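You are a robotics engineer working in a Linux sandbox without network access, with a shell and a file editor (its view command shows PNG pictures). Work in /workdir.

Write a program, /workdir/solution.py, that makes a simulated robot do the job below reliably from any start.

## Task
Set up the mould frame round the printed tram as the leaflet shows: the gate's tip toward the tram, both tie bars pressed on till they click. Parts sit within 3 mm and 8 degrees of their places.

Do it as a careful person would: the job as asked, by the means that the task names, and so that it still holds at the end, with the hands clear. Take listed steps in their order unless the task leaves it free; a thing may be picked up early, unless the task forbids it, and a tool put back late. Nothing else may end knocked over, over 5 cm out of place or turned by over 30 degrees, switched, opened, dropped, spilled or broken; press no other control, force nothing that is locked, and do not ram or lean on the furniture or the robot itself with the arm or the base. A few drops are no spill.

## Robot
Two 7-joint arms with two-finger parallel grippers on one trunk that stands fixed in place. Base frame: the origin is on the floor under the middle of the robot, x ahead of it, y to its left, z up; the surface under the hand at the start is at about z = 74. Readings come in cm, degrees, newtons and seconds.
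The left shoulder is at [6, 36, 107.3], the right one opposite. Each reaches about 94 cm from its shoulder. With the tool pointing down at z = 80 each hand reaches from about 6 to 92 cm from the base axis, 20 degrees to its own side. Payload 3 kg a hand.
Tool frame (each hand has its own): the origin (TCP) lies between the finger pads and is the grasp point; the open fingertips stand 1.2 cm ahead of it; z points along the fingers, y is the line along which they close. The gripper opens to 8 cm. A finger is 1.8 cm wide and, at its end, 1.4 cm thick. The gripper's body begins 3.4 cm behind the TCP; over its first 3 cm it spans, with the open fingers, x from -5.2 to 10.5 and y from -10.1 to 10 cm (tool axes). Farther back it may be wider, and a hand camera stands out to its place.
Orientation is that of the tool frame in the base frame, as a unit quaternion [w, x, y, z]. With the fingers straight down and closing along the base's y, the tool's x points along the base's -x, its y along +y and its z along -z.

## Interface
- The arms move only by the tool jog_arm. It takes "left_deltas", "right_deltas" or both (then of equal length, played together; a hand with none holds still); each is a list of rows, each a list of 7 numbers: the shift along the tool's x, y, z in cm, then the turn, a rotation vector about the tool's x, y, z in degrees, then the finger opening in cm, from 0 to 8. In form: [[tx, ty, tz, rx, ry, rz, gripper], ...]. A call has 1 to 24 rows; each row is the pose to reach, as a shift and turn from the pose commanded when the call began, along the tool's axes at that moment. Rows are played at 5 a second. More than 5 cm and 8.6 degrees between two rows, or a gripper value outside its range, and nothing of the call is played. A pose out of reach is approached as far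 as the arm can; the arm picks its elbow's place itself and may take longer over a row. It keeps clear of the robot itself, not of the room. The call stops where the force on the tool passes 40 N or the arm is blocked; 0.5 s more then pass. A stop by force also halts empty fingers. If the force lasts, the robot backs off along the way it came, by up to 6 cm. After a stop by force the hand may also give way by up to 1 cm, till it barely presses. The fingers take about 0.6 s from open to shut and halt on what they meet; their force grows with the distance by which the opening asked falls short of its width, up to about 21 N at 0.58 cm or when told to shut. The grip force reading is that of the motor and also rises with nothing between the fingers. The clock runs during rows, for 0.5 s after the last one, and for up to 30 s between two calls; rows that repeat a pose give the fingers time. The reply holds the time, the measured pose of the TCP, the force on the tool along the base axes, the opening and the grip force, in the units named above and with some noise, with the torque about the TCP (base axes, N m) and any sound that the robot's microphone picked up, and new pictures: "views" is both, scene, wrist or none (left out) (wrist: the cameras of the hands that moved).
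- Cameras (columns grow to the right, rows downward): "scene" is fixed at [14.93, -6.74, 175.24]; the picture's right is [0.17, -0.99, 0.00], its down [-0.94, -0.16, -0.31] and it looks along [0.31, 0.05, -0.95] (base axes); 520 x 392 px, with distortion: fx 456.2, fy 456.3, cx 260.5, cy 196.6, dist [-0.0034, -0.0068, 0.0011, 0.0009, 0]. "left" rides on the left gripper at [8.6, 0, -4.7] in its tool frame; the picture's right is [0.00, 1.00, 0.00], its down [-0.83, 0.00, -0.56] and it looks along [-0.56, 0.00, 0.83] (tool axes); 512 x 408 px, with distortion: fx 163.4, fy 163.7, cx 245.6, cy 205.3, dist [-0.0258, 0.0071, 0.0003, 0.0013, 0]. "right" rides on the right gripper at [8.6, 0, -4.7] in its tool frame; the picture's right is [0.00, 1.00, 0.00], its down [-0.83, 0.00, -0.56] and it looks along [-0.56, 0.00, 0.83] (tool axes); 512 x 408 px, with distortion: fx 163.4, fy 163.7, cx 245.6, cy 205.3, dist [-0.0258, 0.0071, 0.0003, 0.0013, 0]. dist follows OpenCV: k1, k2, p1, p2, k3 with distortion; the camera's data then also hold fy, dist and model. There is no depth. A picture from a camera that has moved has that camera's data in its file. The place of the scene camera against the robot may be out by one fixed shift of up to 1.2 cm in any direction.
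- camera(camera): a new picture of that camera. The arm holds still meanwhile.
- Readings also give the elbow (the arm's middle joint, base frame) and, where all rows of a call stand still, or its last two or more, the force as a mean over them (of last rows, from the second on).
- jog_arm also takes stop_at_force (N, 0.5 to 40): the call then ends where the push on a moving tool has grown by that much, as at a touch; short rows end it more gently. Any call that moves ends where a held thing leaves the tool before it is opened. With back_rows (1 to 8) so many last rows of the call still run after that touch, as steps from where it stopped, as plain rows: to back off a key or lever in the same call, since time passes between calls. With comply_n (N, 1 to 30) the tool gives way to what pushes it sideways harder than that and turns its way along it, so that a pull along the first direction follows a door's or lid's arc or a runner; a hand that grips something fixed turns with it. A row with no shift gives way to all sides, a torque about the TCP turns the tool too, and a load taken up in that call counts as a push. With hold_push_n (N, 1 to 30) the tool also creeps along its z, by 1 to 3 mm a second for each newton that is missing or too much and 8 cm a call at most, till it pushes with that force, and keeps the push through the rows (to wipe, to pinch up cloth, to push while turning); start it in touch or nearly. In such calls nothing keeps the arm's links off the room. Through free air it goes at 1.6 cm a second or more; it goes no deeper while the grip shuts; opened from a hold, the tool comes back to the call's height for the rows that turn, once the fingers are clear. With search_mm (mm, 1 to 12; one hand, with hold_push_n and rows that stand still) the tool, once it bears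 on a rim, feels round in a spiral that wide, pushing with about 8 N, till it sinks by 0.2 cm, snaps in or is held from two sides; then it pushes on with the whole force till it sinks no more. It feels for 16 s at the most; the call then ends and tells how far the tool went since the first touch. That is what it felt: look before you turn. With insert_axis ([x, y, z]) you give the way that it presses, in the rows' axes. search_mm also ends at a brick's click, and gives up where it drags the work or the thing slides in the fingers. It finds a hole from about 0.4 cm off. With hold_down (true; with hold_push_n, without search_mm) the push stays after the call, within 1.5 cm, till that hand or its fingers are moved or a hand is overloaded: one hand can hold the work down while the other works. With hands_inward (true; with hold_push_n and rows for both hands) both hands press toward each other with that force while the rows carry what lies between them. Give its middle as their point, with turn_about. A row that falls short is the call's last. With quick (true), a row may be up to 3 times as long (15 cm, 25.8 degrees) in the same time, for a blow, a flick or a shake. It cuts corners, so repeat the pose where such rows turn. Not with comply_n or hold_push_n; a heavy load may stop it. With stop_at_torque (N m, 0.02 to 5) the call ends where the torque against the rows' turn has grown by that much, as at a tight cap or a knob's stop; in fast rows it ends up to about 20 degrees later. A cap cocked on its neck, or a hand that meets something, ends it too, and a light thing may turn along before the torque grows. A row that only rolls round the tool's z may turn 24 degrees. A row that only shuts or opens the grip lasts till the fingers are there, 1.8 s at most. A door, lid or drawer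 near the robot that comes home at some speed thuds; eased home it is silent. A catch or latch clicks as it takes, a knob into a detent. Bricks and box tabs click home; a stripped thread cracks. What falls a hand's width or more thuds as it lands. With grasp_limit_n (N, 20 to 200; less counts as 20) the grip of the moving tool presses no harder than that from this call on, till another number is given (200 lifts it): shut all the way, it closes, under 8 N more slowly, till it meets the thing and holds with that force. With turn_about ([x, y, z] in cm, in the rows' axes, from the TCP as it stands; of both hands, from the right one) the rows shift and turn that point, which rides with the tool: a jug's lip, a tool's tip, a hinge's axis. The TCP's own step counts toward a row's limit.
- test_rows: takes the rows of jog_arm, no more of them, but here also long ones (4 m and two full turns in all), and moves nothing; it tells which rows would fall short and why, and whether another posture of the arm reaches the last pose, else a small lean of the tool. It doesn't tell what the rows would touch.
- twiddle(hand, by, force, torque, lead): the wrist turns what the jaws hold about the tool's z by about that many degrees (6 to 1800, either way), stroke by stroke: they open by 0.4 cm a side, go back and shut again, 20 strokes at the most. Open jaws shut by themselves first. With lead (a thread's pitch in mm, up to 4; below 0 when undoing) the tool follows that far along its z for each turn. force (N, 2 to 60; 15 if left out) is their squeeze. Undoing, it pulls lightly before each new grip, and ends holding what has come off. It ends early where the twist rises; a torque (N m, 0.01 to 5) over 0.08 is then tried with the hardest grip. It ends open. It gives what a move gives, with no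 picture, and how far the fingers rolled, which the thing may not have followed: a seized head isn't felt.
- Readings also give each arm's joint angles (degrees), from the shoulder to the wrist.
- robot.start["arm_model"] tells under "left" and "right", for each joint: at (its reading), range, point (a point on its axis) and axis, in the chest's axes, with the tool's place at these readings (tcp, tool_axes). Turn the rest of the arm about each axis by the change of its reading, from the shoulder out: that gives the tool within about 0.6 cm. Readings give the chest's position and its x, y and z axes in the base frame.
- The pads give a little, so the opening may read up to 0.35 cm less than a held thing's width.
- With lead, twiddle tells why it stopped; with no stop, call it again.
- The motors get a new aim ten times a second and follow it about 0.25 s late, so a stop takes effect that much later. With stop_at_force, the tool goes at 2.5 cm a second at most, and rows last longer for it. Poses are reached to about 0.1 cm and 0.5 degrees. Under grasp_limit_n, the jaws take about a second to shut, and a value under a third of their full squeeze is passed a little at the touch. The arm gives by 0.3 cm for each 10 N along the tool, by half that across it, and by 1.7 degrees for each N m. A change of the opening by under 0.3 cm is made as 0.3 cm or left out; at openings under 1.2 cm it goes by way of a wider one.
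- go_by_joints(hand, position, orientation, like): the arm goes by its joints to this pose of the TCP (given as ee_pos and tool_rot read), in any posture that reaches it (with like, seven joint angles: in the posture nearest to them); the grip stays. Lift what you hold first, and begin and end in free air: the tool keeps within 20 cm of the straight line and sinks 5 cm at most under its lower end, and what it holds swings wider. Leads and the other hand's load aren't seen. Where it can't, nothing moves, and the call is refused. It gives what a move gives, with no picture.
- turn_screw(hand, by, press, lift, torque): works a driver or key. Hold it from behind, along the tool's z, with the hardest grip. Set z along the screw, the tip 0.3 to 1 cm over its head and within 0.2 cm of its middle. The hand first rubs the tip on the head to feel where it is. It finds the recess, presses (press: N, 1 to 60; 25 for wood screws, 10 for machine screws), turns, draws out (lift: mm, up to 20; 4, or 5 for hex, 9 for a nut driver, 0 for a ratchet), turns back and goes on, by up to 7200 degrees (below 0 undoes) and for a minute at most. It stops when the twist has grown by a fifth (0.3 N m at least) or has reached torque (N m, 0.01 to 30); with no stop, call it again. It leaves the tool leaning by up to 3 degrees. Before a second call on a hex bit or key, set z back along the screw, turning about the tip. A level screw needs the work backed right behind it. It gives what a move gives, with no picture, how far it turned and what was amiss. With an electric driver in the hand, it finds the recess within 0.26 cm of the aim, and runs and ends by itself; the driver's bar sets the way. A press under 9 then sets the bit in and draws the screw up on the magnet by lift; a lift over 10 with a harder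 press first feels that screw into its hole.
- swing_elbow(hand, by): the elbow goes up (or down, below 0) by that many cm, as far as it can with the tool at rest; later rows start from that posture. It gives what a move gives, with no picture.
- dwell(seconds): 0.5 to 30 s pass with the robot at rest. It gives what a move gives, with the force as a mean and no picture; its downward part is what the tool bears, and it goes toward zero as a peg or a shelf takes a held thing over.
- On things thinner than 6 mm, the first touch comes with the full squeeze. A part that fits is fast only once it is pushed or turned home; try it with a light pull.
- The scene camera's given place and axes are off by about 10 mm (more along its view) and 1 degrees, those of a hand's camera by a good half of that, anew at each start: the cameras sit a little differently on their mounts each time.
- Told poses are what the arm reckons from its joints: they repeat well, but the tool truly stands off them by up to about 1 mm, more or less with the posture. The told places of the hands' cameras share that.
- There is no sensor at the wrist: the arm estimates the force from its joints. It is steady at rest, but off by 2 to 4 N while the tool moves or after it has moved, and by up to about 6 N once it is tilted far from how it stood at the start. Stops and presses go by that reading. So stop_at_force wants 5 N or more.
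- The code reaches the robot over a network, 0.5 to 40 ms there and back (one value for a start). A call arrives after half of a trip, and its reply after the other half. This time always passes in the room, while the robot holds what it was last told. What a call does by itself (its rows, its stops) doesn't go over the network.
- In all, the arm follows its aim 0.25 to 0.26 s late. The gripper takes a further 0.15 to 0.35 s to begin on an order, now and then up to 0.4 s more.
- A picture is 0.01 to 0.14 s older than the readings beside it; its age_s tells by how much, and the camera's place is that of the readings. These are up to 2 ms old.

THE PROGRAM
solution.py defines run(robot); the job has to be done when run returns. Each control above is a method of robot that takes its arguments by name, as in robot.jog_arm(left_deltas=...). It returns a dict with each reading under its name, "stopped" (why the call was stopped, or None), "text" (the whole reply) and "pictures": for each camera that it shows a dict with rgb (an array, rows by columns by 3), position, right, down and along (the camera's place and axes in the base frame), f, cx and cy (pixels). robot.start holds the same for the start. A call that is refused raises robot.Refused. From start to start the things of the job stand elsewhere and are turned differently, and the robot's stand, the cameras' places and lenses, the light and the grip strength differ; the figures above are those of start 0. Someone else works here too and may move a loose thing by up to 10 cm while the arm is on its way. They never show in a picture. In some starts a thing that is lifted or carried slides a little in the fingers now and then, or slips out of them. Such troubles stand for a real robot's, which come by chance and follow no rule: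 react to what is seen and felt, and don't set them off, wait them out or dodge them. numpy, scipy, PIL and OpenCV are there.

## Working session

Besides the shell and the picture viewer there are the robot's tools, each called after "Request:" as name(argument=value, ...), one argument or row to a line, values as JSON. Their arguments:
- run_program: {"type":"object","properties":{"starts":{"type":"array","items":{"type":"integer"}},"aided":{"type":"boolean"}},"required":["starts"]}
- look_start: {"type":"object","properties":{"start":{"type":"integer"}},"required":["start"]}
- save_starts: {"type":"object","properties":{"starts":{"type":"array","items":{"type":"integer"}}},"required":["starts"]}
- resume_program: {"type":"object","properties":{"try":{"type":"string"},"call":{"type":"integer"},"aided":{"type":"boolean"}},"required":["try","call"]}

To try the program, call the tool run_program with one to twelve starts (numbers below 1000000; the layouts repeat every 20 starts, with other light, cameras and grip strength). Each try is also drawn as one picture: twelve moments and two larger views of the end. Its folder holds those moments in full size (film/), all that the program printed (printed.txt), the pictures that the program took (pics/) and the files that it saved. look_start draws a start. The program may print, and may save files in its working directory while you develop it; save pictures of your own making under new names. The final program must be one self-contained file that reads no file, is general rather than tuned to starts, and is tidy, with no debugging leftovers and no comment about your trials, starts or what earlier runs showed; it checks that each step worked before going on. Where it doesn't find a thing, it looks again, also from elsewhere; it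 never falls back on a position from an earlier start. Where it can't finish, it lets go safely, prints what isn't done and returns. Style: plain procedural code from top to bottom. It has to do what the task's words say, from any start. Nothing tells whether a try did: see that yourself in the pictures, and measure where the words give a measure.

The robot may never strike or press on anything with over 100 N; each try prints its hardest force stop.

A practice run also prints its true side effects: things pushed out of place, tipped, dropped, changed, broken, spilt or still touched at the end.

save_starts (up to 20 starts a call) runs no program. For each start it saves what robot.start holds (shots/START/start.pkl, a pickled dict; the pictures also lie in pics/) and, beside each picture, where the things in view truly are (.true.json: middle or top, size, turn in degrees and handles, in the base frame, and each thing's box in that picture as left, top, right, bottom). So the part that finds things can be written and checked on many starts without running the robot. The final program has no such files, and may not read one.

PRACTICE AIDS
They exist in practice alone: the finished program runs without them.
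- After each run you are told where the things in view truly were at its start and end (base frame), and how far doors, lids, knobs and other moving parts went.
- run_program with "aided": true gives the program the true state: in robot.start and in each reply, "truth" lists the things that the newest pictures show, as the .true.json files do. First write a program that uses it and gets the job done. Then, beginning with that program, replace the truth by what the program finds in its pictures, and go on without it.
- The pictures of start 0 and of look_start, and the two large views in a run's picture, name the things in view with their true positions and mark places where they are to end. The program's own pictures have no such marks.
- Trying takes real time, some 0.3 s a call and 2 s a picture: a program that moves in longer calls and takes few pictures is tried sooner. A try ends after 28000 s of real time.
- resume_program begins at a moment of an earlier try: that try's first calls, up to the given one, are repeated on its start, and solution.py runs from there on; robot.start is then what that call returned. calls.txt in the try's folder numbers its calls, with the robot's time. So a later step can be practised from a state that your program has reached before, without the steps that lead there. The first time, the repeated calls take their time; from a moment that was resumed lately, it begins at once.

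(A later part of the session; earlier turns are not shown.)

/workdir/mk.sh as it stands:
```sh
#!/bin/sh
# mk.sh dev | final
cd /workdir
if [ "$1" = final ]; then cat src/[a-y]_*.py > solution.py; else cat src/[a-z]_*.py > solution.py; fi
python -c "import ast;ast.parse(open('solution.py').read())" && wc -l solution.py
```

```bash
cd /workdir; cat src/e_move.py src/g_survey.py
```

```text
# ---------------------------------------------------------------- moving

UPPER_ARM, FOREARM, WRIST_OFFSET, HAND = 32.66, 39.28, 8.8, 20.7
GIVE = 0.03  # cm for each newton
NATURAL_POSTURE = [0, 0, 0, 135, 0, 45, 0]


def reading(hand, name):
    return np.array(job.reply[f"{hand}_{name}"], float)


def tool_pose(hand):
    pose = shift(*reading(hand, "ee_pos"))
    pose[:3, :3] = Rotation.from_quat(np.roll(reading(hand, "tool_rot"), -1)).as_matrix()
    return pose


def take_view(hand):
    picture = job.robot.camera(camera=hand)["pictures"][hand]
    view = make_view(hand, picture, tool_pose(hand), float(reading(hand, "grip_width")))
    view.area = open_area(view)
    return view


def shoulder(hand):
    return np.array(job.robot.start["chest position"]) + job.robot.start["arm_model"][hand]["point"][1]


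def heading(hand, pose):
    """The tool's turn about the vertical, and how far that is from the middle of the wrist's range."""
    x, y, _ = pose[:3, 3] - shoulder(hand)
    middle = np.degrees(np.arctan2(y, x)) - 45 * SIDE[hand]
    _, _, sine, cosine = Rotation.from_matrix((pose @ DOWN)[:3, :3]).as_quat()
    roll = (2 * np.degrees(np.arctan2(sine, cosine)) - middle + 180) % 360 - 180
    return middle + roll, roll


def arm_shape(hand, pose):
    """For a pose of the tool: the distance from shoulder to wrist, and the wrist's bend with the elbow up."""
    axis = pose[:3, 2]
    arm = pose[:3, 3] - HAND * axis - shoulder(hand)
    along, across = arm @ axis, np.linalg.norm(np.cross(arm, axis)) - WRIST_OFFSET
    span = np.hypot(along, across)
    cosine = (span ** 2 + FOREARM ** 2 - UPPER_ARM ** 2) / (2 * span * FOREARM)
    return span, np.degrees(np.arctan2(across, along) - np.arccos(np.clip(cosine, -1, 1))) - 12


def posture_cost(hand, tool):
    """How awkward it is for an arm to bring the tool straight down to a pose."""
    roll, over = abs(heading(hand, tool)[1]), -SIDE[hand] * tool[1, 3]
    span, bend = arm_shape(hand, tool)
    spare, fold = UPPER_ARM + FOREARM - span, min(span, arm_shape(hand, shift(z=9) @ tool)[0])
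    if roll > 162 or spare < 0.8 or over > 38 or fold < 19.5 or bend < -20:
        return np.inf
    excess = np.maximum([roll - 130, 5 - spare, over + 5, over - 20, 22.5 - fold, -3 - bend], 0)
    return 0.002 * roll + excess @ [0.03, 0.15, 0.01, 0.1, 1.0, 0.1]


def path(hand, start, goal, stride=4.0):
    """Poses on a straight line, turning the way round that the wrist can."""
    yaws = [heading(hand, pose)[0] for pose in (start, goal)]
    if gap(start, goal)[1] < 20:
        yaws[1] = yaws[0] + (yaws[1] - yaws[0] + 180) % 360 - 180
    leans = [to_row(turn("z", -yaw) @ pose @ DOWN)[3:] for yaw, pose in zip(yaws, (start, goal))]
    angle = abs(yaws[1] - yaws[0]) + np.linalg.norm(leans[1] - leans[0])
    count = int(max(gap(start, goal)[0] / stride, angle / 8)) + 1
    ends = [np.r_[pose[:3, 3], yaw, lean] for pose, yaw, lean in zip((start, goal), yaws, leans)]
    return [shift(*step[:3]) @ turn("z", step[3]) @ from_row([0, 0, 0, *step[4:]]) @ DOWN
            for step in np.linspace(*ends, count + 1)[1:]]


def jog(hand, poses, **options):
    """Plays poses as rows. Returns why the arm stopped short, or None."""
    for first in range(0, len(poses), 20):
        batch = poses[first:first + 20]
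        rows = [[*map(float, to_row(inverse(job.aim[hand]) @ pose)), float(job.opening[hand])] for pose in batch]
        job.reply = job.robot.jog_arm(**{f"{hand}_deltas": rows}, **options)
        job.aim[hand] = tool_pose(hand) if job.reply["stopped"] else batch[-1]
        job.clicked |= "snap" in job.reply["text"].partition("heard:")[2]
        if job.load and (reading(job.load.hand, "grip_width") < 0.15 or "left the tool" in job.reply["text"]):
            job.load, job.focus = None, tool_pose(hand)[:2, 3]
            raise Setback("it slipped out of the fingers")
        if job.reply["stopped"]:
            return job.reply["stopped"]
    return None


def move(hand, goal, stride=4.0):
    """Moves straight through free air."""
    for _ in range(3):
        stopped = jog(hand, path(hand, job.aim[hand], goal, stride) + [goal])
        check(not stopped, f"the arm was stopped ({stopped})")
        miss = to_row(inverse(goal) @ tool_pose(hand))
        if np.linalg.norm(miss[:3]) < 0.2 and np.linalg.norm(miss[3:]) < 1.0:
            job.aim[hand] = goal @ from_row(0.2 * miss)
            return
        job.aim[hand] = tool_pose(hand)
    check(np.linalg.norm(miss[:3]) < 1 and np.linalg.norm(miss[3:]) < 4, "the arm fell short of its aim")


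def creep(hand, goal, force=8, stride=0.5):
    """Moves slowly toward a pose till the tool gets there or meets something. Returns how far short it is."""
    for _ in range(3):
        stopped = jog(hand, path(hand, job.aim[hand], goal, stride) + [goal], stop_at_force=force)
        short = gap(goal, tool_pose(hand))[0]
        if stopped or short < 0.3:
            break
        job.aim[hand] = tool_pose(hand)
    return short


def lower(hand, goal):
    """Creeps down to a pose that should be free."""
    check(creep(hand, goal) < 0.25, "the hand met something on its way down")


def bear_down(hand, force, seconds, **options):
    """Pushes with a force for a while, then takes the strain off the arm again."""
    stopped = jog(hand, [job.aim[hand]] * int(5 * seconds), hold_push_n=force, **options)
    here = tool_pose(hand)
    if not stopped:
        job.aim[hand] = shift(z=-GIVE * reading(hand, "wrist_force")[2]) @ here
        jog(hand, [here] * 2)


def set_opening(hand, opening):
    job.opening[hand] = opening
    jog(hand, [job.aim[hand]] * 3)
    return float(reading(hand, "grip_width"))


def above(x, y, height):
    """The tool pointing down at a height over the table."""
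    return shift(x, y, TABLE + height) @ DOWN


def parking(hand):
    return above(32, 60 * SIDE[hand], 36)


def travel(hand, goal, opening, lowest=12):
    """Goes to a pose over everything that stands in the way: up, across and straight down.
    The other hand makes way first, and the fingers take their new opening on the way across."""
    other = next(name for name in SIDE if name != hand)
    if gap(job.aim[other], parking(other))[0] > 2 and gap(goal, parking(hand))[0] > 2:
        travel(other, parking(other), 8.0, 24)
    room = make_room(job.things)
    load = [apply(job.load.in_hand, SHAPES[job.load.part.kind].skin)] if job.load else []
    for height in np.arange(lowest, max(lowest + 1, 32), 2):
        ends = [shift(z=max(TABLE + height - pose[2, 3], 0)) @ pose for pose in (job.aim[hand], goal)]
        if not any(crowding(room, shift(z=-1.5) @ pose, 8, load) for pose in path(hand, *ends, 1.5)):
            break
    if gap(job.aim[hand], ends[0])[0] > 0.1:
        move(hand, ends[0])
    job.opening[hand] = opening
    move(hand, ends[1])
    if crowding(room, goal, opening) >= SQUEEZE:
        lower(hand, goal)
    elif gap(ends[1], goal)[0] > 0.01:
        move(hand, goal)


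def untangle(hand):
    """Brings an arm whose shoulder or wrist has wound itself up back to its natural posture."""
    if abs(reading(hand, "joint angles")[[0, 2, 4]]).max() < 75:
        return
    ready = above(46, 28 * SIDE[hand], 36)
    try:
        travel(hand, ready, 8.0, 36)
    except Setback:
        check(tool_pose(hand)[2, 3] > TABLE + 24, "the arm cannot get clear")
    job.reply = job.robot.go_by_joints(hand=hand, position=ready[:3, 3].tolist(), orientation=[0, 0, 1, 0],
                                       like=NATURAL_POSTURE)
    job.aim[hand] = tool_pose(hand)


# ---------------------------------------------------------------- looking round

def view_from(hand, pose):
    travel(hand, pose, 8.0, pose[2, 3] - TABLE)
    return take_view(hand)


def side_view(hand, thing, angles=(90, -90, 60, -60, 120, -120)):
    """A picture of a thing from across its length, which shows its ends and its height."""
    room, options = make_room(job.things), []
    for angle, back, height in itertools.product(angles, (5, 0), (14, 20)):
        pose = upright(thing.pose) @ turn("z", angle) @ shift(-back) @ DOWN
        pose[2, 3] = TABLE + height
        cost = 0.02 * abs(abs(angle) - 90) - 0.1 * back + 0.1 * height + 0.003 * gap(job.aim[hand], pose)[1]
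        options.append((cost + posture_cost(hand, pose) + crowding(room, shift(z=-1) @ pose, 8), pose))
    cost, pose = min(options, key=lambda option: option[0])
    check(cost < np.inf, "it cannot be seen from the side")
    return view_from(hand, pose)


def sweep(hand, nearer):
    """Pictures from high up over this hand's half of the table."""
    inner = {"left": 8, "right": -2}[hand]
    stations = [(44, inner + 12 * SIDE[hand], 28)]
    stations += [(54 + 6 * (i % 2), inner + (24 - 6 * i) * SIDE[hand], 30) for i in range(5)]
    return [view_from(hand, above(x - nearer, y, height)) for x, y, height in stations]


def find_base(views):
    """Finds the base and, roughly, how the camera of these views sits on its hand."""
    hand, results = views[0].hand, []
    job.mount[hand] = np.eye(4)
    for pose in footprint_peaks("base", np.eye(4), views, [], (58, 0), 40, 6):
        for angle in (0, 180):
            job.mount[hand] = np.eye(4)
            base = make_thing("base", pose @ turn("z", angle))
            base.pose, support = fit(base, views, [], (1, 1, 0, 0, 0, 5), (8, 6, 4, 3, 2, 1.5), None, (0.5,) * 6)
            arrow = apply(base.pose, np.array([[[9.25, 0, PLATE]]]))
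            red = max(sample(colour_map(view, "gate"), project(view, arrow))[0, 0] for view in views)
            results.append((support + 0.1 * red, base, job.mount[hand]))
    score, base, job.mount[hand] = max(results, key=lambda result: result[0], default=(0, None, np.eye(4)))
    check(score > 0.55, "the base is not to be seen")
    return base


def circle(hand, base):
    """Pictures of the base from the sides that the wrist can turn to."""
    views = []
    sides = [base.pose @ turn("z", angle) @ DOWN for angle in (0, 90, 180, 270)]
    for side in sorted(sides, key=lambda pose: heading(hand, pose)[1] * -SIDE[hand]):
        for back, height in ((0, 11.5), (6, 15)):
            pose = shift(z=height) @ side @ shift(-back)
            if abs(heading(hand, pose)[1]) < 150 and posture_cost(hand, pose) < np.inf:
                move(hand, pose)
                views.append(take_view(hand))
    return views


def calibrate(hand, base, views, high_views):
    """Learns from views of the base, taken from several sides, how the camera truly sits on the hand.
    The high views leave open how far the camera and the base are both shifted, so such shifts are tried."""
    rough_pose, rough_mount, told = base.pose, job.mount[hand], high_views[0].told
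    for offset in sorted(itertools.product((0, 0.7, -0.7, 1.4, -1.4), repeat=2), key=np.linalg.norm):
        base.pose, job.mount[hand] = shift(*offset) @ rough_pose, inverse(told) @ shift(*offset) @ told @ rough_mount
        for reaches in ((12, 10, 8, 6, 4, 3), (3, 2, 2, 1.5, 1.5)):
            base.pose, _ = fit(base, views + high_views[::2], [], (1, 1, 0, 0, 0, 2), reaches, None, (0.7,) * 6)
            for view in views + high_views:
                view.area = open_area(view)
        if min(fit(base, [view], [], (0,) * 6, (1.5,))[1] for view in views) > 0.5:
            job.base[hand] = base.pose
            return
    raise Setback("the base does not look as it should")


def loose(kind):
    return [thing for thing in job.things if thing.kind == kind and thing.place is None]


def besides(part):
    return [thing for thing in job.things if thing is not part]


def find_missing(views, middle, extent):
    """Adds to the known things those that are missing and show near a point."""
    if not loose("block"):
        job.things += find_rack(views, job.things, middle, extent)
    for kind in ("bed", "tram", "gate", "cone", "tie bar"):
        missing = len(PLACES[kind]) - sum(thing.kind == kind for thing in job.things)
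        if missing:
            job.things += find(kind, views, job.things, middle, extent, missing)


def survey(nearer):
    """Learns where the base, the parts and the obstacles are."""
    views, points = [], []
    for hand in ("right", "left"):
        high = sweep(hand, nearer)
        base = find_base(high)
        calibrate(hand, base, circle(hand, base), high)
        views += high
        points += [stereo_points(high[i], [high[i - 1], high[i + 1]]) for i in range(2, len(high) - 1)]
    job.things = [base]
    find_missing(views, (58, 0), 42)
    job.surroundings, job.mat = map_surroundings(np.vstack(points), views, job.things)


def refit(thing, views):
    """Sharpens the pose of a resting thing. Returns how well the views show it there."""
    others = besides(thing)
    trial = make_thing(thing.kind, thing.pose)
    free = thing.kind != "cone"
    trial.pose, _ = fit(trial, views, others, (0.5, 0.5, 0.05, 0.3, 0.3, 5 * free), (6, 4, 3))
    trial.pose, support = fit(trial, views, others, (0.2, 0.2, 0.05, 0.5, 0.5, 2 * free), (2, 1.5, 1.5))
    score = support * colour_match(trial, views, others)
    if score > FAINT:
        thing.pose = trial.pose
    return score


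def look_again(points):
    """Takes new pictures round some points and brings what is known of the loose things there up to date."""
    views = []
    for x, y in points:
        hand = "left" if y > 0 else "right"
        untangle(hand)
        views += [view_from(hand, above(np.clip(x + dx, 36, 66), np.clip(y + dy, -42, 42), 26))
                  for dx, dy in ((-4, -8), (8, 0), (-4, 8))]
    middle = np.mean(points, axis=0)
    extent = 16 + abs(points - middle).max()
    for thing in job.things[1:]:
        near = abs(thing.pose[:2, 3] - middle).max() < extent
        if near and thing.place is None and refit(thing, views) <= FAINT:
            job.things = besides(thing)
    rack = loose("block") + loose("long wall") + loose("short wall")
    whole = len(loose("block")) + sum("wall" in thing.kind for thing in job.things) == 5
    if not whole and all(abs(block.pose[:2, 3] - middle).max() < extent for block in loose("block")):
        job.things = [thing for thing in job.things if not any(thing is piece for piece in rack)]
    find_missing(views, middle, extent + 6)
```

```bash
cd /workdir; cat src/h_plan.py src/k_pick.py src/y_run.py
```

```text
# ---------------------------------------------------------------- choosing a grasp

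GRIPS = {  # heights of the grasp point over the part's foot, its offsets along the part, the turns that look alike
    "bed": ((1.45, 1.9, 2.3), (0, 1.5, 3, 4.5), (0,)),
    "cone": ((1.35, 1.55, 1.75), (0, 0.45), range(0, 360, 15)),
    "tram": ((1.9, 2.2, 2.55), (0, 0.8, 1.6), (0, 180)),
    "gate": ((1.9, 2.2, 2.55), (0,), (0,)),
    "long wall": ((4.55, 5.0), (0, 1, 2), (0, 180)),
    "short wall": ((4.55, 5.0), (0, 0.6), (0, 180)),
    "tie bar": ((1.35, 1.6, 1.9), (0, 1, 2, 3.1), (0, 180)),
}
DETOUR_COST = 2.5


@functools.cache
def grasp_options(kind):
    """The ways to hold a part, cheapest first. Grip is the tool's pose on the part as the fingers come down,
    hold once they are shut: a part that is taken askew turns between them, and must be set down again."""
    heights, offsets, alike = GRIPS[kind]
    skews = (0,) if kind == "cone" or "wall" in kind else (0, 15, -15, 30, -30) + (45, -45) * (kind == "tie bar")
    options = []
    for yaw in sorted({0, 180, *alike, *((90, 270) if kind in ("tram", "gate") else ())}):
        crosswise = kind != "cone" and yaw % 180 > 0
        width = np.ptp(apply(turn("z", -yaw), SHAPES[kind].corners)[:, 1])
        along = {0} if crosswise else {*offsets, *(-x for x in offsets)}
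        for offset, height, lean, skew in itertools.product(along, heights, (0, 10, -10, 20, -20, 30, 40), skews):
            spot = shift(-0.99 * (kind == "gate" and crosswise)) @ turn("z", yaw) @ shift(offset, 0, height)
            hold, grip = (spot @ turn("z", angle) @ turn("y", lean) @ DOWN for angle in (0, skew))
            span = (width + (1.8 + 0.03 * abs(lean)) * abs(np.sin(np.radians(skew)))) / np.cos(np.radians(skew))
            for spare in (1.4, 0.8):
                cost = (2 * abs(offset) / max(*offsets, 0.1) + 2 * (height - heights[0]) + 0.07 * abs(lean)
                        + 0.6 * (spare < 1) + 1.5 * crosswise + 0.04 * abs(skew))
                if span + spare <= 8 and not (skew and crosswise):
                    options.append(SimpleNamespace(cost=cost, grip=grip, hold=hold, width=width, span=span,
                                                   opening=max(span + spare, 1.3),
                                                   direct=not skew and not (kind == "gate" and crosswise)))
    return sorted(options, key=lambda option: option.cost)


def reach_cost(hand, tool):
    """How awkward a pose of the tool is for an arm, the more so where it has failed before."""
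    return posture_cost(hand, tool) + 3 * sum(apart(tool, pose) < 1.2 and gap(tool, pose)[1] < 13 for pose in job.failed)


def release_opening(option):
    return max(option.width + 0.7, 1.3)


def sight_cost(kind, pose, grip):
    """How much of a part the base would hide from the camera of the hand that holds it."""
    eye = apply(pose @ grip, np.array([8.6, 0, -4.7]))
    return 1.5 * hidden(apply(shift(z=0.7) @ pose, SHAPES[kind].corners[::3]), eye, job.things[:1]).mean()


def best_goal(kind, hand, option, goals, room, limit):
    """The cheapest of the goals at which a part held so can be set down, with its cost."""
    best = limit, None
    for cost, goal in sorted(((posture_cost(hand, goal @ option.grip), goal) for goal in goals), key=lambda c: c[0]):
        if cost < best[0]:
            cost += 0.2 * crowding(room, goal @ option.grip, release_opening(option))
        if cost < best[0]:
            cost += sight_cost(kind, goal, option.grip)
        if cost < best[0]:
            best = cost, goal
    return best


def plan_grasp(part, place, room, limit):
    """The best hand and grasp for a part, if one costs less than the limit.
    Its goal is None where the part must first be set down in the open."""
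    goals = [job.things[0].pose @ place @ turn("z", angle) for angle in GRIPS[part.kind][2]]
    detour = np.inf if "wall" in part.kind else DETOUR_COST
    best = None
    for option in grasp_options(part.kind):
        least = option.cost + (0 if option.direct else detour)
        if least >= limit:
            continue
        tool = upright(part.pose) @ option.grip
        costs = {hand: reach_cost(hand, tool) for hand in SIDE}
        if least + min(costs.values()) >= limit:
            continue
        extra = crowding(room, tool, option.opening)
        if least + min(costs.values()) + extra >= limit:
            continue
        extra += sight_cost(part.kind, part.pose, option.grip)
        if not option.direct:
            extra += 10 * np.mean(room[0][map_cells(apply(tool @ inverse(option.hold), SHAPES[part.kind].skin))] > 0)
        for hand in SIDE:
            cost = option.cost + costs[hand] + extra
            if cost < limit:
                onward, goal = best_goal(part.kind, hand, option, goals * option.direct, room,
                                         min(detour, limit - cost + 0.01))
                if cost + onward < limit:
                    limit = cost + onward
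                    best = SimpleNamespace(**{**vars(option), "cost": limit}, part=part, hand=hand, start=tool, goal=goal)
    return best


def free_steps(part, place, room):
    """Straight slides over the table that bring a part to where it can be grasped, best first."""
    outline = apply(part.pose, SHAPES[part.kind].skin)
    steps = []
    for angle in np.radians(np.arange(0, 360, 15)):
        way = np.array([np.cos(angle), np.sin(angle), 0])
        touching = np.inf
        for distance in np.arange(0, 15.1, 0.5):
            cells = map_cells(outline + way * distance)
            before, touching = touching, np.count_nonzero(room[0][cells])
            if touching > before or not on_table(part.pose[:3, 3] + way * distance):
                break
            if distance in (2, 3.5, 5, 7, 9.5, 12, 15) and not room[-2][cells].any():
                plan = plan_grasp(make_thing(part.kind, shift(*way * distance) @ part.pose), place, room, 3.6)
                if plan:
                    steps.append((plan.cost + 0.25 * distance, way * distance))
    return sorted(steps, key=lambda step: step[0])


def on_table(point):
    """Whether a point lies on the mat or close by it."""
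    return any(job.mat[map_cells(point + offset)] for offset in rect(-2.5, 2.5, -2.5, 2.5, 0))


def plan_push(part, place, room, limit):
    """The best way to push a part, from the side with the closed fingertips, to where it can be grasped."""
    corners = apply(part.pose, SHAPES[part.kind].corners)
    corners = corners[corners[:, 2] < TABLE + 0.8] if part.kind == "gate" else corners
    faces = ConvexHull(corners[:, :2] - part.pose[:2, 3]).equations
    best, beside_part = SimpleNamespace(cost=limit, hand=None), make_room([part])
    for step_cost, step in free_steps(part, place, room):
        way = unit(step)
        face = faces[np.argmax(faces[:, :2] @ way[:2] / faces[:, 2])]
        inward, slant = np.r_[-face[:2], 0], -face[:2] @ way[:2]
        contact = part.pose[:3, 3] + way * face[2] / slant
        if slant < 0.8:
            continue
        for lean, yaw in itertools.product((0, 15, -15, 30, 45), range(0, 360, 15)):
            cost = step_cost + 8 * (1 - slant) + 0.05 * abs(lean)
            if cost >= best.cost:
                break
            tool = turn("z", np.degrees(np.arctan2(inward[1], inward[0])) + yaw) @ turn("y", lean) @ DOWN
            tips = apply(tool, FINGER_SKIN)
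            tool = shift(z=0.4 - tips[:, 2].min()) @ tool
            tips = apply(tool, FINGER_SKIN)
            tips = tips[tips[:, 2] < SHAPES[part.kind].high[2]]
            leading = tips[tips @ inward > (tips @ inward).max() - 0.04].mean(0)
            tool = shift(*(contact - leading)[:2], TABLE) @ tool
            start, end = shift(*-0.35 * inward) @ tool, shift(*step) @ tool
            posture, hand = min((max(reach_cost(hand, start), posture_cost(hand, end)), hand) for hand in SIDE)
            cost += posture + 0.5 * (yaw % 90 > 0) + 3 * max(leading[2] - 0.8, 0)
            tight = 0
            for pose in [end, start] + [shift(*step * share) @ tool for share in np.linspace(0, 1, 8)[:-1]]:
                if cost + tight < best.cost:
                    tight = max(tight, crowding(room, pose, 0))
            if cost + tight < best.cost and crowding(beside_part, start, 0) < np.inf:
                best = SimpleNamespace(cost=cost + tight, part=part, hand=hand, start=start, end=end)
    return best if best.hand else None


def open_spot(load, place, room):
    """A pose on the bare mat to which a held part can be taken, and from which it can go to its place."""
    free = cv2.distanceTransform((job.mat & (room[1] == 0)).astype(np.uint8), cv2.DIST_L2, 5)[::20, ::20] * CELL
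    best = np.inf, None
    for cell in np.argsort(-free, axis=None)[:24]:
        x, y = MAP_CORNER + np.array(np.unravel_index(cell, free.shape)) * 20 * CELL
        for yaw in range(0, 360, 45):
            pose = shift(x, y, TABLE) @ turn("z", yaw)
            cost = posture_cost(load.hand, pose @ load.hold) - 0.1 * free.flat[cell]
            if cost < best[0] and not room[-1][map_cells(apply(pose, SHAPES[load.part.kind].skin))].any():
                cost += crowding(room, pose @ load.hold, load.opening)
                if cost < best[0]:
                    plan = plan_grasp(make_thing(load.part.kind, pose), place, room, min(best[0] - cost, DETOUR_COST))
                    best = min(best, (cost + (plan.cost if plan else 8), pose), key=lambda option: option[0])
    check(best[1] is not None, "there is no room to set it down")
    return best[1]


PLACES = {  # where the parts go, in the frame's axes
    "bed": [shift(0, 0, PLATE)],
    "cone": [shift(u, v, PLATE + BED) for u, v in BED_STUDS],
    "tram": [shift(TRAM_POCKET, 0, PLATE + POCKET)],
    "gate": [shift(GATE_POCKET, 0, PLATE + POCKET)],
    "long wall": [shift(0, side * LONG_SLOT, PLATE) for side in (1, -1)],
    "short wall": [shift(side * SHORT_SLOT, 0, PLATE) @ turn("z", 90) for side in (1, -1)],
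    "tie bar": [shift(side * SHORT_SLOT, 0, POST) @ turn("z", 90) for side in (1, -1)],
}


# ---------------------------------------------------------------- handling a loose part

def come_down(part, hand, tool, opening):
    """Brings the fingers down beside a part, checking on the way that it lies as was thought.
    Tool is the pose to reach, in the part's axes. Returns the pictures taken on the way."""
    job.focus = part.pose[:2, 3]
    views = [side_view(hand, part)] if "wall" in part.kind else []
    travel(hand, shift(z=7) @ upright(part.pose) @ tool, opening)
    before, views = part.pose, views + [take_view(hand)]
    score = refit(part, views)
    for rival in find(part.kind, views, besides(part), job.focus, 4, 1) if "wall" not in part.kind else ():
        if rival.score > score + 0.1:
            part.pose = rival.pose
            raise Setback("it lies otherwise than it seemed to")
    check(score > FAINT and apart(before, part.pose) < 0.8, "it is not where it was seen")
    goal = upright(part.pose) @ tool
    move(hand, shift(z=7) @ goal)
    lower(hand, goal)
    return views


def pick(plan):
    """Grips a part and lifts it."""
    part, hand = plan.part, plan.hand
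    views = come_down(part, hand, plan.grip, plan.opening) + [take_view(hand)]
    before = part.pose
    check(refit(part, views) > FAINT and apart(before, part.pose) < 0.4, "it is not between the fingers")
    width = set_opening(hand, 0)
    if not plan.width - 0.3 < width < plan.span + 0.2:
        set_opening(hand, plan.opening)
        raise Setback("the fingers did not shut on it")
    if width > 0.6 * plan.width + 0.4 * plan.span:
        plan.hold = plan.grip
    offset = to_row(inverse(tool_pose(hand)) @ part.pose @ plan.grip)
    plan.in_hand = from_row(offset * [1, 0, 1, 0, 1, 0]) @ inverse(plan.hold)
    job.things, job.load = besides(part), plan
    move(hand, shift(z=3) @ job.aim[hand], 1.0)


def push(plan):
    """Pushes a part over the table with the closed fingertips."""
    part, hand = plan.part, plan.hand
    start, end = (inverse(upright(part.pose)) @ pose for pose in (plan.start, plan.end))
    come_down(part, hand, start, 0)
    start, end = (upright(part.pose) @ pose for pose in (start, end))
    job.things = besides(part)
    short = creep(hand, end, 12)
    creep(hand, shift(*0.5 * unit(start[:3, 3] - end[:3, 3])) @ job.aim[hand])
    check(short < 1, "it does not slide")


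def release(opening):
    hand, job.load = job.load.hand, None
    set_opening(hand, opening)
    move(hand, shift(z=7) @ tool_pose(hand), 2.0)


def set_down(place):
    """Sets the held part down in the open, or a wall back in its slot."""
    load = job.load
    if "wall" in load.part.kind:
        spot, tool = load.part.pose, load.part.pose @ inverse(load.in_hand)
    else:
        spot = open_spot(load, place, make_room(job.things))
        tool = spot @ load.hold
    travel(load.hand, shift(z=2.5) @ tool, 0, 6)
    creep(load.hand, shift(z=-0.3) @ tool, 6)
    job.focus = spot[:2, 3]
    release(load.opening)


# ---------------------------------------------------------------- putting a part in its place

ENTRY = {  # the height over its place at which a part can first meet the frame
    "bed": STUD - PLATE, "cone": 0.6, "tram": 0.5, "gate": 0.5,
    "long wall": STUD - PLATE, "short wall": STUD - PLATE, "tie bar": STUD - POST,
}


def seen_place(view, kind, place, others):
    """Where a view shows a place to be: by the base, and for the parts that go on the bed, by the bed."""
    base = make_thing("base", job.base[view.hand])
    base.pose, _ = fit(base, [view], others[1:], (0.15, 0.15, 0.1, 0.2, 0.2, 0.3), (4, 3, 2, 1.5))
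    if kind not in ("cone", "tram", "gate"):
        return upright(base.pose @ place)
    bed = make_thing("bed", base.pose @ PLACES["bed"][0])
    rest = [base] + [thing for thing in others[1:] if thing.kind != "bed"]
    bed.pose, _ = fit(bed, [view], rest, (0.1, 0.1, 0.05, 0.1, 0.1, 0.3), (3, 2, 1.5))
    return upright(bed.pose @ inverse(PLACES["bed"][0]) @ place)


def seen_in_hand(view, load):
    """Where a view shows the held part to be, which may have slid down between the fingers."""
    def judged(drop, spread):
        trial = make_thing(load.part.kind, shift(z=-drop) @ expected)
        trial.pose, support = fit(trial, [view], job.things, spread, (4, 3, 2, 1.5), view.tool)
        return trial.pose, support * np.sqrt(max(colour_match(trial, [view], job.things), 0))

    expected = view.tool @ load.in_hand
    best, merit = judged(0, (0.04, 0.05, 0.05, 0.2, 0.3, 0.4))
    merit = max(merit + 0.05, 0.4)
    for drop in (0.25, 0.5, 0.75) if "wall" not in load.part.kind else ():
        pose, score = judged(drop, (0.005, 0.05, 0.3, 0.2, 0.1, 0.4))
        if score > merit and expected[2, 3] - pose[2, 3] > 0.1:
            best, merit = pose, score
    return best


def line_up(load, place):
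    """Brings the held part to just over its place, by sight. Returns the tool's pose for the part in its place."""
    hand, kind = load.hand, load.part.kind
    target = job.base[hand] @ place
    travel(hand, shift(z=max(ENTRY[kind] + 2, 5)) @ target @ inverse(load.in_hand), 0, 10)
    for _ in range(2):
        view = take_view(hand)
        held = make_thing(kind, seen_in_hand(view, load))
        load.in_hand = inverse(view.tool) @ held.pose
        goal = seen_place(view, kind, place, job.things + [held]) @ inverse(load.in_hand)
        move(hand, shift(z=job.aim[hand][2, 3] - goal[2, 3]) @ goal)
        creep(hand, shift(z=ENTRY[kind] + 0.5) @ goal)
    return goal


def seat(load, goal):
    """Lowers the held part till it bears on something, feeling for its place where it catches early."""
    hand, wall = load.hand, "wall" in load.part.kind
    home = 1.2 if wall else 0.3  # a wall's slide in the fingers does not show
    if wall and creep(hand, shift(z=POST - PLATE - 0.2) @ goal) < 0.4:
        for along in (0.15, -0.15, 0):
            jog(hand, [shift(z=POST - PLATE - 0.2) @ goal @ shift(along)] * 2)
    if creep(hand, shift(z=-0.15) @ goal) > home + 0.15:
        bear_down(hand, 10, 1, search_mm=2.5, insert_axis=(-goal[2, :3]).tolist())
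    elif not job.reply["stopped"]:
        creep(hand, shift(z=-1.3) @ goal, 6, 0.15)
    height = tool_pose(hand)[2, 3] - goal[2, 3]
    if not -1 < height < home:
        creep(hand, shift(z=ENTRY[load.part.kind] + 0.5) @ goal)
        raise Setback("it does not go in")


def press_home(hand, part):
    """Presses on the middle of a tie bar with the closed fingertips. Returns whether it clicked."""
    top = part.pose @ shift(z=SHAPES[part.kind].high[2] + 1.2)
    tool = min((top @ turn("z", angle) @ DOWN for angle in (0, 180)),
               key=lambda pose: posture_cost(hand, pose) + 0.01 * gap(pose, job.aim[hand])[1])
    job.opening[hand] = 0
    move(hand, shift(z=3) @ tool)
    creep(hand, shift(z=-0.2) @ tool)
    for force in (25, 30):
        if not job.clicked:
            bear_down(hand, force, 2.4)
    move(hand, shift(z=7) @ tool, 2.0)
    return job.clicked


def in_place(part, view):
    """Whether a view shows a part sitting in its place."""
    others = besides(part)
    part.pose = seen_place(view, part.kind, part.place, others + [part])
    pose, support = fit(part, [view], others, (0.2, 0.2, 0.1, 2, 2, 2 * (part.kind != "cone")), (4, 3, 2, 1.5))
    distance, angle = gap(part.pose, pose)
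    return support > 0.55 and distance < 0.3 and angle < 6


def put_in(load):
    """Puts the held part in its place, lets go and checks that it sits there."""
    hand, part = load.hand, load.part
    place = inverse(job.things[0].pose) @ load.goal
    goal = line_up(load, place)
    job.focus, job.clicked = goal[:2, 3], False
    seat(load, goal)
    part.pose = goal @ load.in_hand
    release(release_opening(load))
    part.place = place
    job.things.append(part)
    if part.kind == "tie bar":
        seated = job.clicked or press_home(hand, part)
    else:
        seated = "wall" not in part.kind and in_place(part, take_view(hand)) or any(
            in_place(part, side_view(hand, part, angles)) for angles in ((90, 60, 120, -90), (-90, -60, -120, 45)))
    if not seated:
        job.things = besides(part)
        raise Setback("it does not sit in its place")


# ---------------------------------------------------------------- the job

def choose(kind, place):
    """The cheapest plan for any loose part of a kind: a grasp or, where that is awkward, a push. None if there is none."""
    best = None
    for planner in (plan_grasp, plan_push):
        for part in loose(kind):
            best = planner(part, place, make_room(besides(part)), best.cost if best else 20) or best
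        if best and best.cost < 7:
            break
    return best


def fill(kind, place):
    """Gets a part of a kind into a place, looking again after each setback. Returns whether it is there."""
    everywhere = job.things[0].pose[:2, 3] + np.array([(-4, 22), (14, 14), (-8, 0), (14, -14), (-4, -22)])
    for attempt in range(10):
        plan = None
        try:
            if job.load:
                set_down(place)
            if attempt:
                look_again(np.array([job.focus]))
            if not loose(kind) or attempt == 4:
                look_again(everywhere)
            check(loose(kind), "it is not to be seen")
            job.focus = loose(kind)[0].pose[:2, 3]
            plan = choose(kind, place)
            check(plan, "there is no room for the hand beside it")
            untangle(plan.hand)
            if hasattr(plan, "end"):
                push(plan)
                continue
            pick(plan)
            if plan.goal is not None:
                put_in(plan)
                return True
        except (Setback, job.robot.Refused) as setback:
            print(f"{kind}: {setback}")
            job.failed += [plan.start] if plan else []
    return False


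def withdraw(place):
    """Sets down whatever is held and takes both hands clear."""
    for _ in range(3):
        try:
            if job.load:
                set_down(place)
            for hand in sorted(SIDE, key=lambda hand: gap(job.aim[hand], parking(hand))[0]):
                travel(hand, parking(hand), 8.0, 24)
            return
        except (Setback, job.robot.Refused) as setback:
            print(f"withdrawing: {setback}")


def run(robot):
    job.robot, job.reply = robot, robot.start
    job.aim = {hand: tool_pose(hand) for hand in SIDE}
    job.opening = {hand: 8.0 for hand in SIDE}
    job.mount = {hand: np.eye(4) for hand in SIDE}
    job.base, job.things, job.failed, job.clicked = {}, [], [], False
    job.surroundings, job.load = np.zeros(MAP_SIZE, np.float32), None
    steps = [(kind, place) for kind, places in PLACES.items() for place in places]
    for nearer in (0, 5, -4):
        try:
            survey(nearer)
            break
        except (Setback, robot.Refused) as setback:
            print(f"survey: {setback}")
    if job.things:
        job.focus = job.things[0].pose[:2, 3]
        while steps and fill(*steps[0]):
            steps.pop(0)
    withdraw(steps[0][1] if steps else None)
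    print("Not done: " + ", ".join(kind for kind, _ in steps) if steps else "The mould frame is set up.")
```

```bash
cd /workdir; cat src/z_dev.py hooks/drop.py hooks/collect.py; cat dv.py ev.py t23.py; ls runs | tail -30
```

```text
# ======== development hooks (not part of the final program)
import pickle as _pk, time as _tm, sys as _sys, re as _re, builtins as _bi
np.set_printoptions(suppress=True, linewidth=200, precision=2)
_n = [0]; _calls = [0]; _fits = []
_logf = open('log.txt', 'w')
def _names():
    f = _sys._getframe(3); names = []
    while f and len(names) < 2:
        if f.f_code.co_name[0] not in '<_' and f.f_code.co_name not in ('fit', 'jog', 'wrapped'): names.append(f.f_code.co_name)
        f = f.f_back
    return names
def _log(*a):
    _bi.print('#%d' % _calls[0], '<'.join(_names()), *a, file=_logf, flush=True)
def print(*a):
    _log('PRINT', *a); _bi.print(*a)
def _show(T): return '(%.2f %.2f %.2f|%.1f t%.1f)' % (*T[:3, 3], np.degrees(np.arctan2(T[1, 0], T[0, 0])), np.degrees(np.arccos(min(1, abs(T[2, 2])))))
_make_view = make_view
def make_view(hand, picture, tool, opening):
    v = _make_view(hand, picture, tool, opening)
    v.n = _n[0]; _n[0] += 1
    p = {k: x for k, x in picture.items() if k != 'rgb'}
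    p['png'] = cv2.imencode('.png', picture['rgb'])[1]
    p['load'] = job.load and (job.load.part.kind, job.load.in_hand); p['call'] = _calls[0]
    _pk.dump((hand, p, tool, opening, [(t.kind, t.pose, t.place) for t in job.things]), open('view%03d.pkl' % v.n, 'wb'))
    return v
_fit = fit; _slides = []
def fit(thing, views, others, spread, reaches, frame=None, *a, **k):
    T, s = _fit(thing, views, others, spread, reaches, frame, *a, **k)
    who = _sys._getframe(1).f_code.co_name
    if who == 'judged': _slides.append((s, T))
    elif who not in ('best_fit', 'walls_in', 'find_base'):
        F = shift(*thing.pose[:3, 3]) if frame is None else frame
        _fits.append((thing.kind, thing.pose, T, [v.n for v in views], [(t.kind, t.pose) for t in others], spread, reaches, frame))
        _log('fit%d' % (len(_fits) - 1), thing.kind, 'v%d' % views[-1].n, _show(T), 'd', to_row(inverse(F) @ T @ inverse(thing.pose) @ F), 's%.2f' % s)
    return T, s
_seen = seen_in_hand
def seen_in_hand(view, load):
    _slides.clear(); T = _seen(view, load)
    d = lambda T: to_row(inverse(view.tool) @ T @ inverse(load.in_hand))
    s1, T1 = max(_slides[1:] or _slides, key=lambda x: x[0])
    _fits.append((load.part.kind, view.tool @ load.in_hand, T, [view.n], [(t.kind, t.pose) for t in job.things]))
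    _log('HAND fit%d' % (len(_fits) - 1), load.part.kind, 'v%d' % view.n, 'H0 %.2f' % _slides[0][0], d(_slides[0][1])[[0, 1, 5]], 'H1 %.2f' % s1, d(T1)[[0, 2, 4]], '' if T is _slides[0][1] else 'SLID %s' % d(T)[[0, 2, 4]])
    return T
_jog = jog
def jog(hand, poses, **o):
    r = None
    try:
        r = _jog(hand, poses, **o)
        return r
    finally:
        snd = [l for l in job.reply['text'].split('\n') if l.strip() and not _re.match(r'time|left_|right_|chest|stopped|stops so|.*joints allow', l)]
        if o or r or snd or _sys._getframe(1).f_code.co_name != 'move':
            why = _re.sub(r'stopped in row \d+ \(\w+ hand\): ', '', job.reply['stopped'] or '')
            _log('jog', hand[0], ' '.join('%s=%s' % (k[:6], x) for k, x in o.items() if k != 'insert_axis'), _show(tool_pose(hand)), 'miss', tool_pose(hand)[:3, 3] - poses[-1][:3, 3], 'F', reading(hand, 'wrist_force'), 'w%.2f' % reading(hand, 'grip_width'), 'TOUCH' if 'as much as' in why else why[:110], snd or '')
def _wrap(name, text):
    f = globals()[name]
    def wrapped(*a, **k):
        t = _tm.process_time(); r = f(*a, **k); t = _tm.process_time() - t
        s = text(r, *a)
        if s: _log(name.upper(), s, '%.0fs' % t if t > 2 else '')
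        return r
    globals()[name] = wrapped
def _plan(p, kind, *a):
    if not p: return kind + ' NONE ' + ' '.join(_show(t.pose) for t in loose(kind))
    if hasattr(p, 'grip'): return '%s %s %s cost %.1f grip %s open %.1f %s' % (kind, _show(p.part.pose), p.hand, p.cost, _show(p.grip), p.opening, 'RELAY' if p.goal is None else '')
    return '%s %s %s cost %.1f PUSH %s to %s' % (kind, _show(p.part.pose), p.hand, p.cost, _show(p.start), _show(p.end))
_wrap('choose', _plan)
_wrap('refit', lambda r, t, v: '%s %.2f' % (t.kind, r))
_wrap('in_place', lambda r, t, v: '%s %s' % (t.kind, r))
_wrap('find', lambda r, kind, *a: kind + ' ' + ' '.join('%s%.2f' % (_show(t.pose), t.score) for t in r))
_wrap('find_rack', lambda r, *a: 'rack ' + ' '.join('%s%s%.2f' % (t.kind[0], _show(t.pose) if t.kind == 'block' else '', t.score) for t in r))
_wrap('untangle', lambda r, h: '%s %s' % (h[0], reading(h, 'joint angles').round()))
_wrap('open_spot', lambda r, *a: _show(r))
class _Robot:
    def __init__(s, r): s.r = r; s.start = r.start; s.Refused = r.Refused
    def __getattr__(s, name):
        def call(**k):
            _calls[0] += 1
            r = getattr(s.r, name)(**k)
            _bi.print('#%d' % _calls[0], name, r.get('text'), file=_raw, flush=True)
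            if r.get('truth') and name == 'camera': _truth[_n[0]] = r['truth']
            return r
        return call
_raw = open('raw.txt', 'w'); _truth = {}
_run = run
def run(robot):
    try:
        _run(_Robot(robot))
    finally:
        _pk.dump({k: x for k, x in vars(job).items() if k in ('mount', 'base')}, open('job.pkl', 'wb'))
        _pk.dump((_fits, _truth), open('fits.pkl', 'wb'))
        np.savez_compressed('maps.npz', s=job.surroundings, m=getattr(job, 'mat', 0))

# ======== drop hook (development only)
_rng = np.random.default_rng(int(abs(1000 * np.sin(_tm.time()))))
_dropped = {}
_DROP = {'bed': 1, 'cone': 3, 'tram': 1, 'gate': 1, 'long wall': 2, 'short wall': 2, 'tie bar': 2}
_jog2 = jog
def jog(hand, poses, **o):
    load = job.load
    if load and load.hand == hand and not o and getattr(load, 'goal', None) is not None:
        kind = load.part.kind
        if not hasattr(load, 'rows'):
            want = _dropped.get(kind, 0) < _DROP.get(kind, 0) and job.__dict__.get('fresh', True)
            load.rows = int(_rng.integers(3, 20)) if want else 10 ** 6
        if load.rows < len(poses):
            k = load.rows; batch = poses[:k + 3][:22]
            rows = [[*map(float, to_row(inverse(job.aim[hand]) @ p)), 0.0 if i < k else min(load.width + 2, 8.0)] for i, p in enumerate(batch)]
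            job.reply = job.robot.jog_arm(**{f"{hand}_deltas": rows})
            job.aim[hand] = batch[-1]; job.opening[hand] = 8.0
            _dropped[kind] = _dropped.get(kind, 0) + 1; job.fresh = False
            job.load, job.focus = None, tool_pose(hand)[:2, 3]
            _log('DROP', kind, _show(tool_pose(hand)))
            raise Setback("it slipped out of the fingers")
        load.rows -= len(poses)
    return _jog2(hand, poses, **o)
_fill = fill
def fill(kind, place):
    job.fresh = True
    return _fill(kind, place)

_cases = []
def fill(kind, place):
    job.fresh = True
    if not loose(kind): return True
    try:
        plan = choose(kind, place)
        if not plan or hasattr(plan, 'end'): return True
        untangle(plan.hand)
        pick(plan)
        plan.goal = job.things[0].pose @ place
        line_up(plan, place)
        plan.rows = 0; jog(plan.hand, [job.aim[plan.hand]] * 4)
    except Setback as e:
        print(kind, e)
        if 'slipped' not in str(e): return True
        try:
            x, y = job.focus; hand = "left" if y > 0 else "right"; untangle(hand)
            views = [view_from(hand, above(np.clip(x + dx, 36, 66), np.clip(y + dy, -42, 42), 26)) for dx, dy in ((-4, -8), (8, 0), (-4, 8))]
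            names = {'bed': 'parting bed', 'cone': 'locating cone', 'tram': 'printed tram', 'gate': 'pouring gate', 'long wall': 'long mould wall', 'short wall': 'short mould wall', 'tie bar': 'tie bar'}
            T = [t for v in views for t in _truth.get(v.n, []) if t['name'] == names[kind]]
            mids = [apply(t.pose, (SHAPES[kind].low + SHAPES[kind].high) / 2) for t in job.things if t.kind == kind] + [c[1]['centre'] for c in _cases if c[0] == kind]
            T = [t for t in T if all(np.linalg.norm(np.array(t['centre']) - m) > 1 for m in mids)]
            if not T: return True
            t = min(T, key=lambda t: np.hypot(t['centre'][0] - x, t['centre'][1] - y))
            close = []
            for angle in (0, 90, -90, 180):
                pose = shift(*t['centre'][:2], TABLE + 13) @ turn('z', angle) @ shift(-2) @ DOWN
                if posture_cost(hand, pose) < 3 and crowding(make_room(job.things), pose, 8) < 3: close.append(view_from(hand, pose))
            _cases.append((kind, t, [v.n for v in views], [v.n for v in close], (x, y)))
            _pk.dump(_cases, open('cases.pkl', 'wb'))
        except Setback as e: print('views', e)
    return True
"""offline helpers on top of the sources"""
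import glob, pickle, json, sys, time, os
src=''.join(open(f).read() for f in sorted(glob.glob('/workdir/src/[a-y]_*.py')))
exec(compile(src,'sol','exec'),globals())
np.set_printoptions(suppress=True,linewidth=200,precision=2)
job.mount={h:np.eye(4) for h in SIDE}
def oldview(f,hand,opening=8):
    p=pickle.load(open(f,'rb')); T=shift(*p['pose'][0]); T[:3,:3]=p['pose'][1]
    v=make_view(hand,p,T,opening); v.area=open_area(v); return v
def survey_views(s):
    d=glob.glob(f'/workdir/runs/00[89]_start{s}')[0]
    return {n:oldview(f'{d}/{n}.pkl','right' if n[0]=='r' else 'left') for n in['r0','r1','l0','l1']}
KN={'parting bed':'bed','printed tram':'tram','pouring gate':'gate','locating cone':'cone','long mould wall':'long wall','short mould wall':'short wall','tie bar':'tie bar','slotted block':'block'}
def from_truth(t):
    k=KN[t['name']]; T=shift(*t['centre'][:2],t['foot_top_z'][0])@turn('z',t['yaw']+(90 if k=='tie bar' else 0))
    if k=='gate': T=T@shift(0.99)
    return make_thing(k,T)
def truth(s):
    out={}
    for f in glob.glob(f'/workdir/shots/{s%20}/pics/*.true.json'):
        for t in json.load(open(f))['things']:
            if t['name'] in KN: out[(t['name'],tuple(t['centre']))]=from_truth(t)
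    return list(out.values())
def yaw_of(T): return np.degrees(np.arctan2(T[1,0],T[0,0]))
def show(T): return '(%.2f %.2f %.2f | %.1f tilt %.1f)'%(*T[:3,3],yaw_of(T),np.degrees(np.arccos(min(1,abs(T[2,2])))))
def overlay(v,things,others=(),sc=3,pad=15,crop=True,text=''):
    im=cv2.resize(np.clip(v.image,0,255).astype(np.uint8),None,fx=sc,fy=sc,interpolation=cv2.INTER_CUBIC); U=[]
    c,_=cv2.findContours(cv2.resize(v.area,None,fx=sc,fy=sc,interpolation=cv2.INTER_NEAREST),cv2.RETR_LIST,cv2.CHAIN_APPROX_SIMPLE); cv2.drawContours(im,c,-1,(255,0,255),1)
    for t in things:
        P,_=visible_edges(v,t,[o for o in list(things)+list(others) if o is not t]); uv=project(v,P); U.append(uv)
        for q in (uv+0.5)*sc-0.5: cv2.circle(im,(int(q[0]*16),int(q[1]*16)),12,(0,255,255),-1,cv2.LINE_AA,4)
    U=np.vstack(U) if U else []
    if crop and len(U):
        a=np.maximum(U.min(0)-pad,0)*sc; b=np.minimum(U.max(0)+pad,[512,408])*sc
        im=im[int(a[1]):int(b[1]),int(a[0]):int(b[0])].copy()
    if text: cv2.putText(im,text,(3,14),0,0.5,(255,255,0),1)
    return im
def tile(ims,cols,f='/workdir/v/a.png',W=None):
    ims=[i for i in ims if i.size]
    if W: ims=[cv2.resize(i,None,fx=W/max(i.shape[:2]),fy=W/max(i.shape[:2]),interpolation=cv2.INTER_AREA) for i in ims]
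    H=max(i.shape[0] for i in ims); W=max(i.shape[1] for i in ims)
    ims=[cv2.copyMakeBorder(i,0,H-i.shape[0],0,W-i.shape[1],0) for i in ims]
    while len(ims)%cols: ims.append(ims[0]*0)
    cv2.imwrite(f,np.vstack([np.hstack(ims[i:i+cols]) for i in range(0,len(ims),cols)])[...,::-1])
def loadview(d,n):
    hand,p,tool,op,mount=pickle.load(open(f'{d}/view{n:03d}.pkl','rb'))
    p['rgb']=cv2.imdecode(p['png'],1); v=make_view(hand,p,tool,op); v.area=open_area(v); v.n=n; return v
def loadrun(d,upto=1000):
    d=d if '/' in d else '/workdir/runs/'+d
    for k,x in pickle.load(open(d+'/job.pkl','rb')).items(): setattr(job,k,x)
    return [loadview(d,n) for n in range(min(upto,len(glob.glob(d+'/view*.pkl'))))]
def hmap(H,top=20):
    im=cv2.applyColorMap(np.clip(np.sqrt(np.maximum(H,0)/top)*255,0,255).astype(np.uint8),cv2.COLORMAP_TURBO)[::-1,::-1,::-1]
    return np.ascontiguousarray(im)
def loadview(d,n):
    hand,p,tool,op,things=pickle.load(open(f'{d}/view{n:03d}.pkl','rb'))
    p['rgb']=cv2.imdecode(p['png'],1); v=make_view(hand,p,tool,op); v.area=open_area(v); v.n=n
    v.things=[make_thing(k,T) for k,T,_ in things] if isinstance(things,list) else []; return v
def rundir(d):
    d=d if '/' in d else '/workdir/runs/'+d
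    for k,x in pickle.load(open(d+'/job.pkl','rb')).items(): setattr(job,k,x)
    return d
"""events of runs"""
import sys,glob,re,pickle,numpy as np
for d in sorted(sum([glob.glob('/workdir/runs/%s*'%a) for a in sys.argv[1:]],[])):
    L=open(d+'/log.txt').read().split('\n'); out=[]; kind=''
    for l in L:
        n=l.split(' ')[0]
        m=re.search(r'CHOOSE (\w+)',l)
        if m:
            kind=m.group(1)
            if 'RELAY' in l: out.append(n+' relay '+kind)
            if 'PUSH' in l: out.append(n+' push '+kind)
        if 'PRINT' in l and 'set up' not in l: out.append(n+' '+l.split('PRINT ')[1])
        if 'search=' in l: out.append(n+' search '+kind+('' if 'it sank' in l else '!'))
        if '40 N' in l: out.append(n+' FORCE')
        if 'SLID' in l: out.append(n+' slid '+kind)
        if 'IN_PLACE' in l and 'False' in l: out.append(n+' notseen '+kind)
        if 'thud' in l: out.append(n+' thud')
    _,TR=pickle.load(open(d+'/fits.pkl','rb')); cz=''
    for n in sorted(TR,reverse=True):
        c=[t['centre'][2] for t in TR[n] if t.get('name')=='locating cone']
        if len(c)==3: cz='cones@v%d/%d %s'%(n,max(TR),c); break
    print(d.split('/')[-1],'DONE' if any('set up' in l for l in L) else 'FAILED',cz,'; '.join(out))
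from dv import *
ims=[]
for r in sys.argv[1:]:
    d=rundir(r)
    for i,(k,t,hi,cl,foc) in enumerate(pickle.load(open(d+'/cases.pkl','rb'))):
        c=np.array(t['centre']); print(r[-2:],i,k,c,'tilt',t.get('tilt'),t['foot_top_z'],'from focus %.1f'%np.hypot(*(c[:2]-foc)),len(cl))
        v=loadview(d,(cl or hi)[0]); u=project(v,c[None])[0].astype(int); R=70 if k in('bed','long wall') else 45
        im=cv2.copyMakeBorder(np.clip(v.image,0,255).astype(np.uint8),R,R,R,R,0)[u[1]:u[1]+2*R,u[0]:u[0]+2*R]
        im=cv2.resize(im,(190,190),interpolation=cv2.INTER_CUBIC); cv2.putText(im,'%s.%d %s'%(r[-2:],i,k),(2,12),0,0.42,(255,255,0),1); ims.append(im)
tile(ims,7)
013_start30
013_start32
014_start40
014_start43
014_start44
014_start45
014_start46
014_start52
015_start41
015_start42
015_start47
015_start48
015_start49
015_start50
015_start51
015_start53
015_start54
015_start55
015_start56
015_start57
016_start8
017_start58
017_start59
017_start62
017_start67
017_start68
017_start75
018_start61
018_start66
018_start69
```

```bash
cd /workdir; ./mk.sh dev
```

```text
1496 solution.py
```

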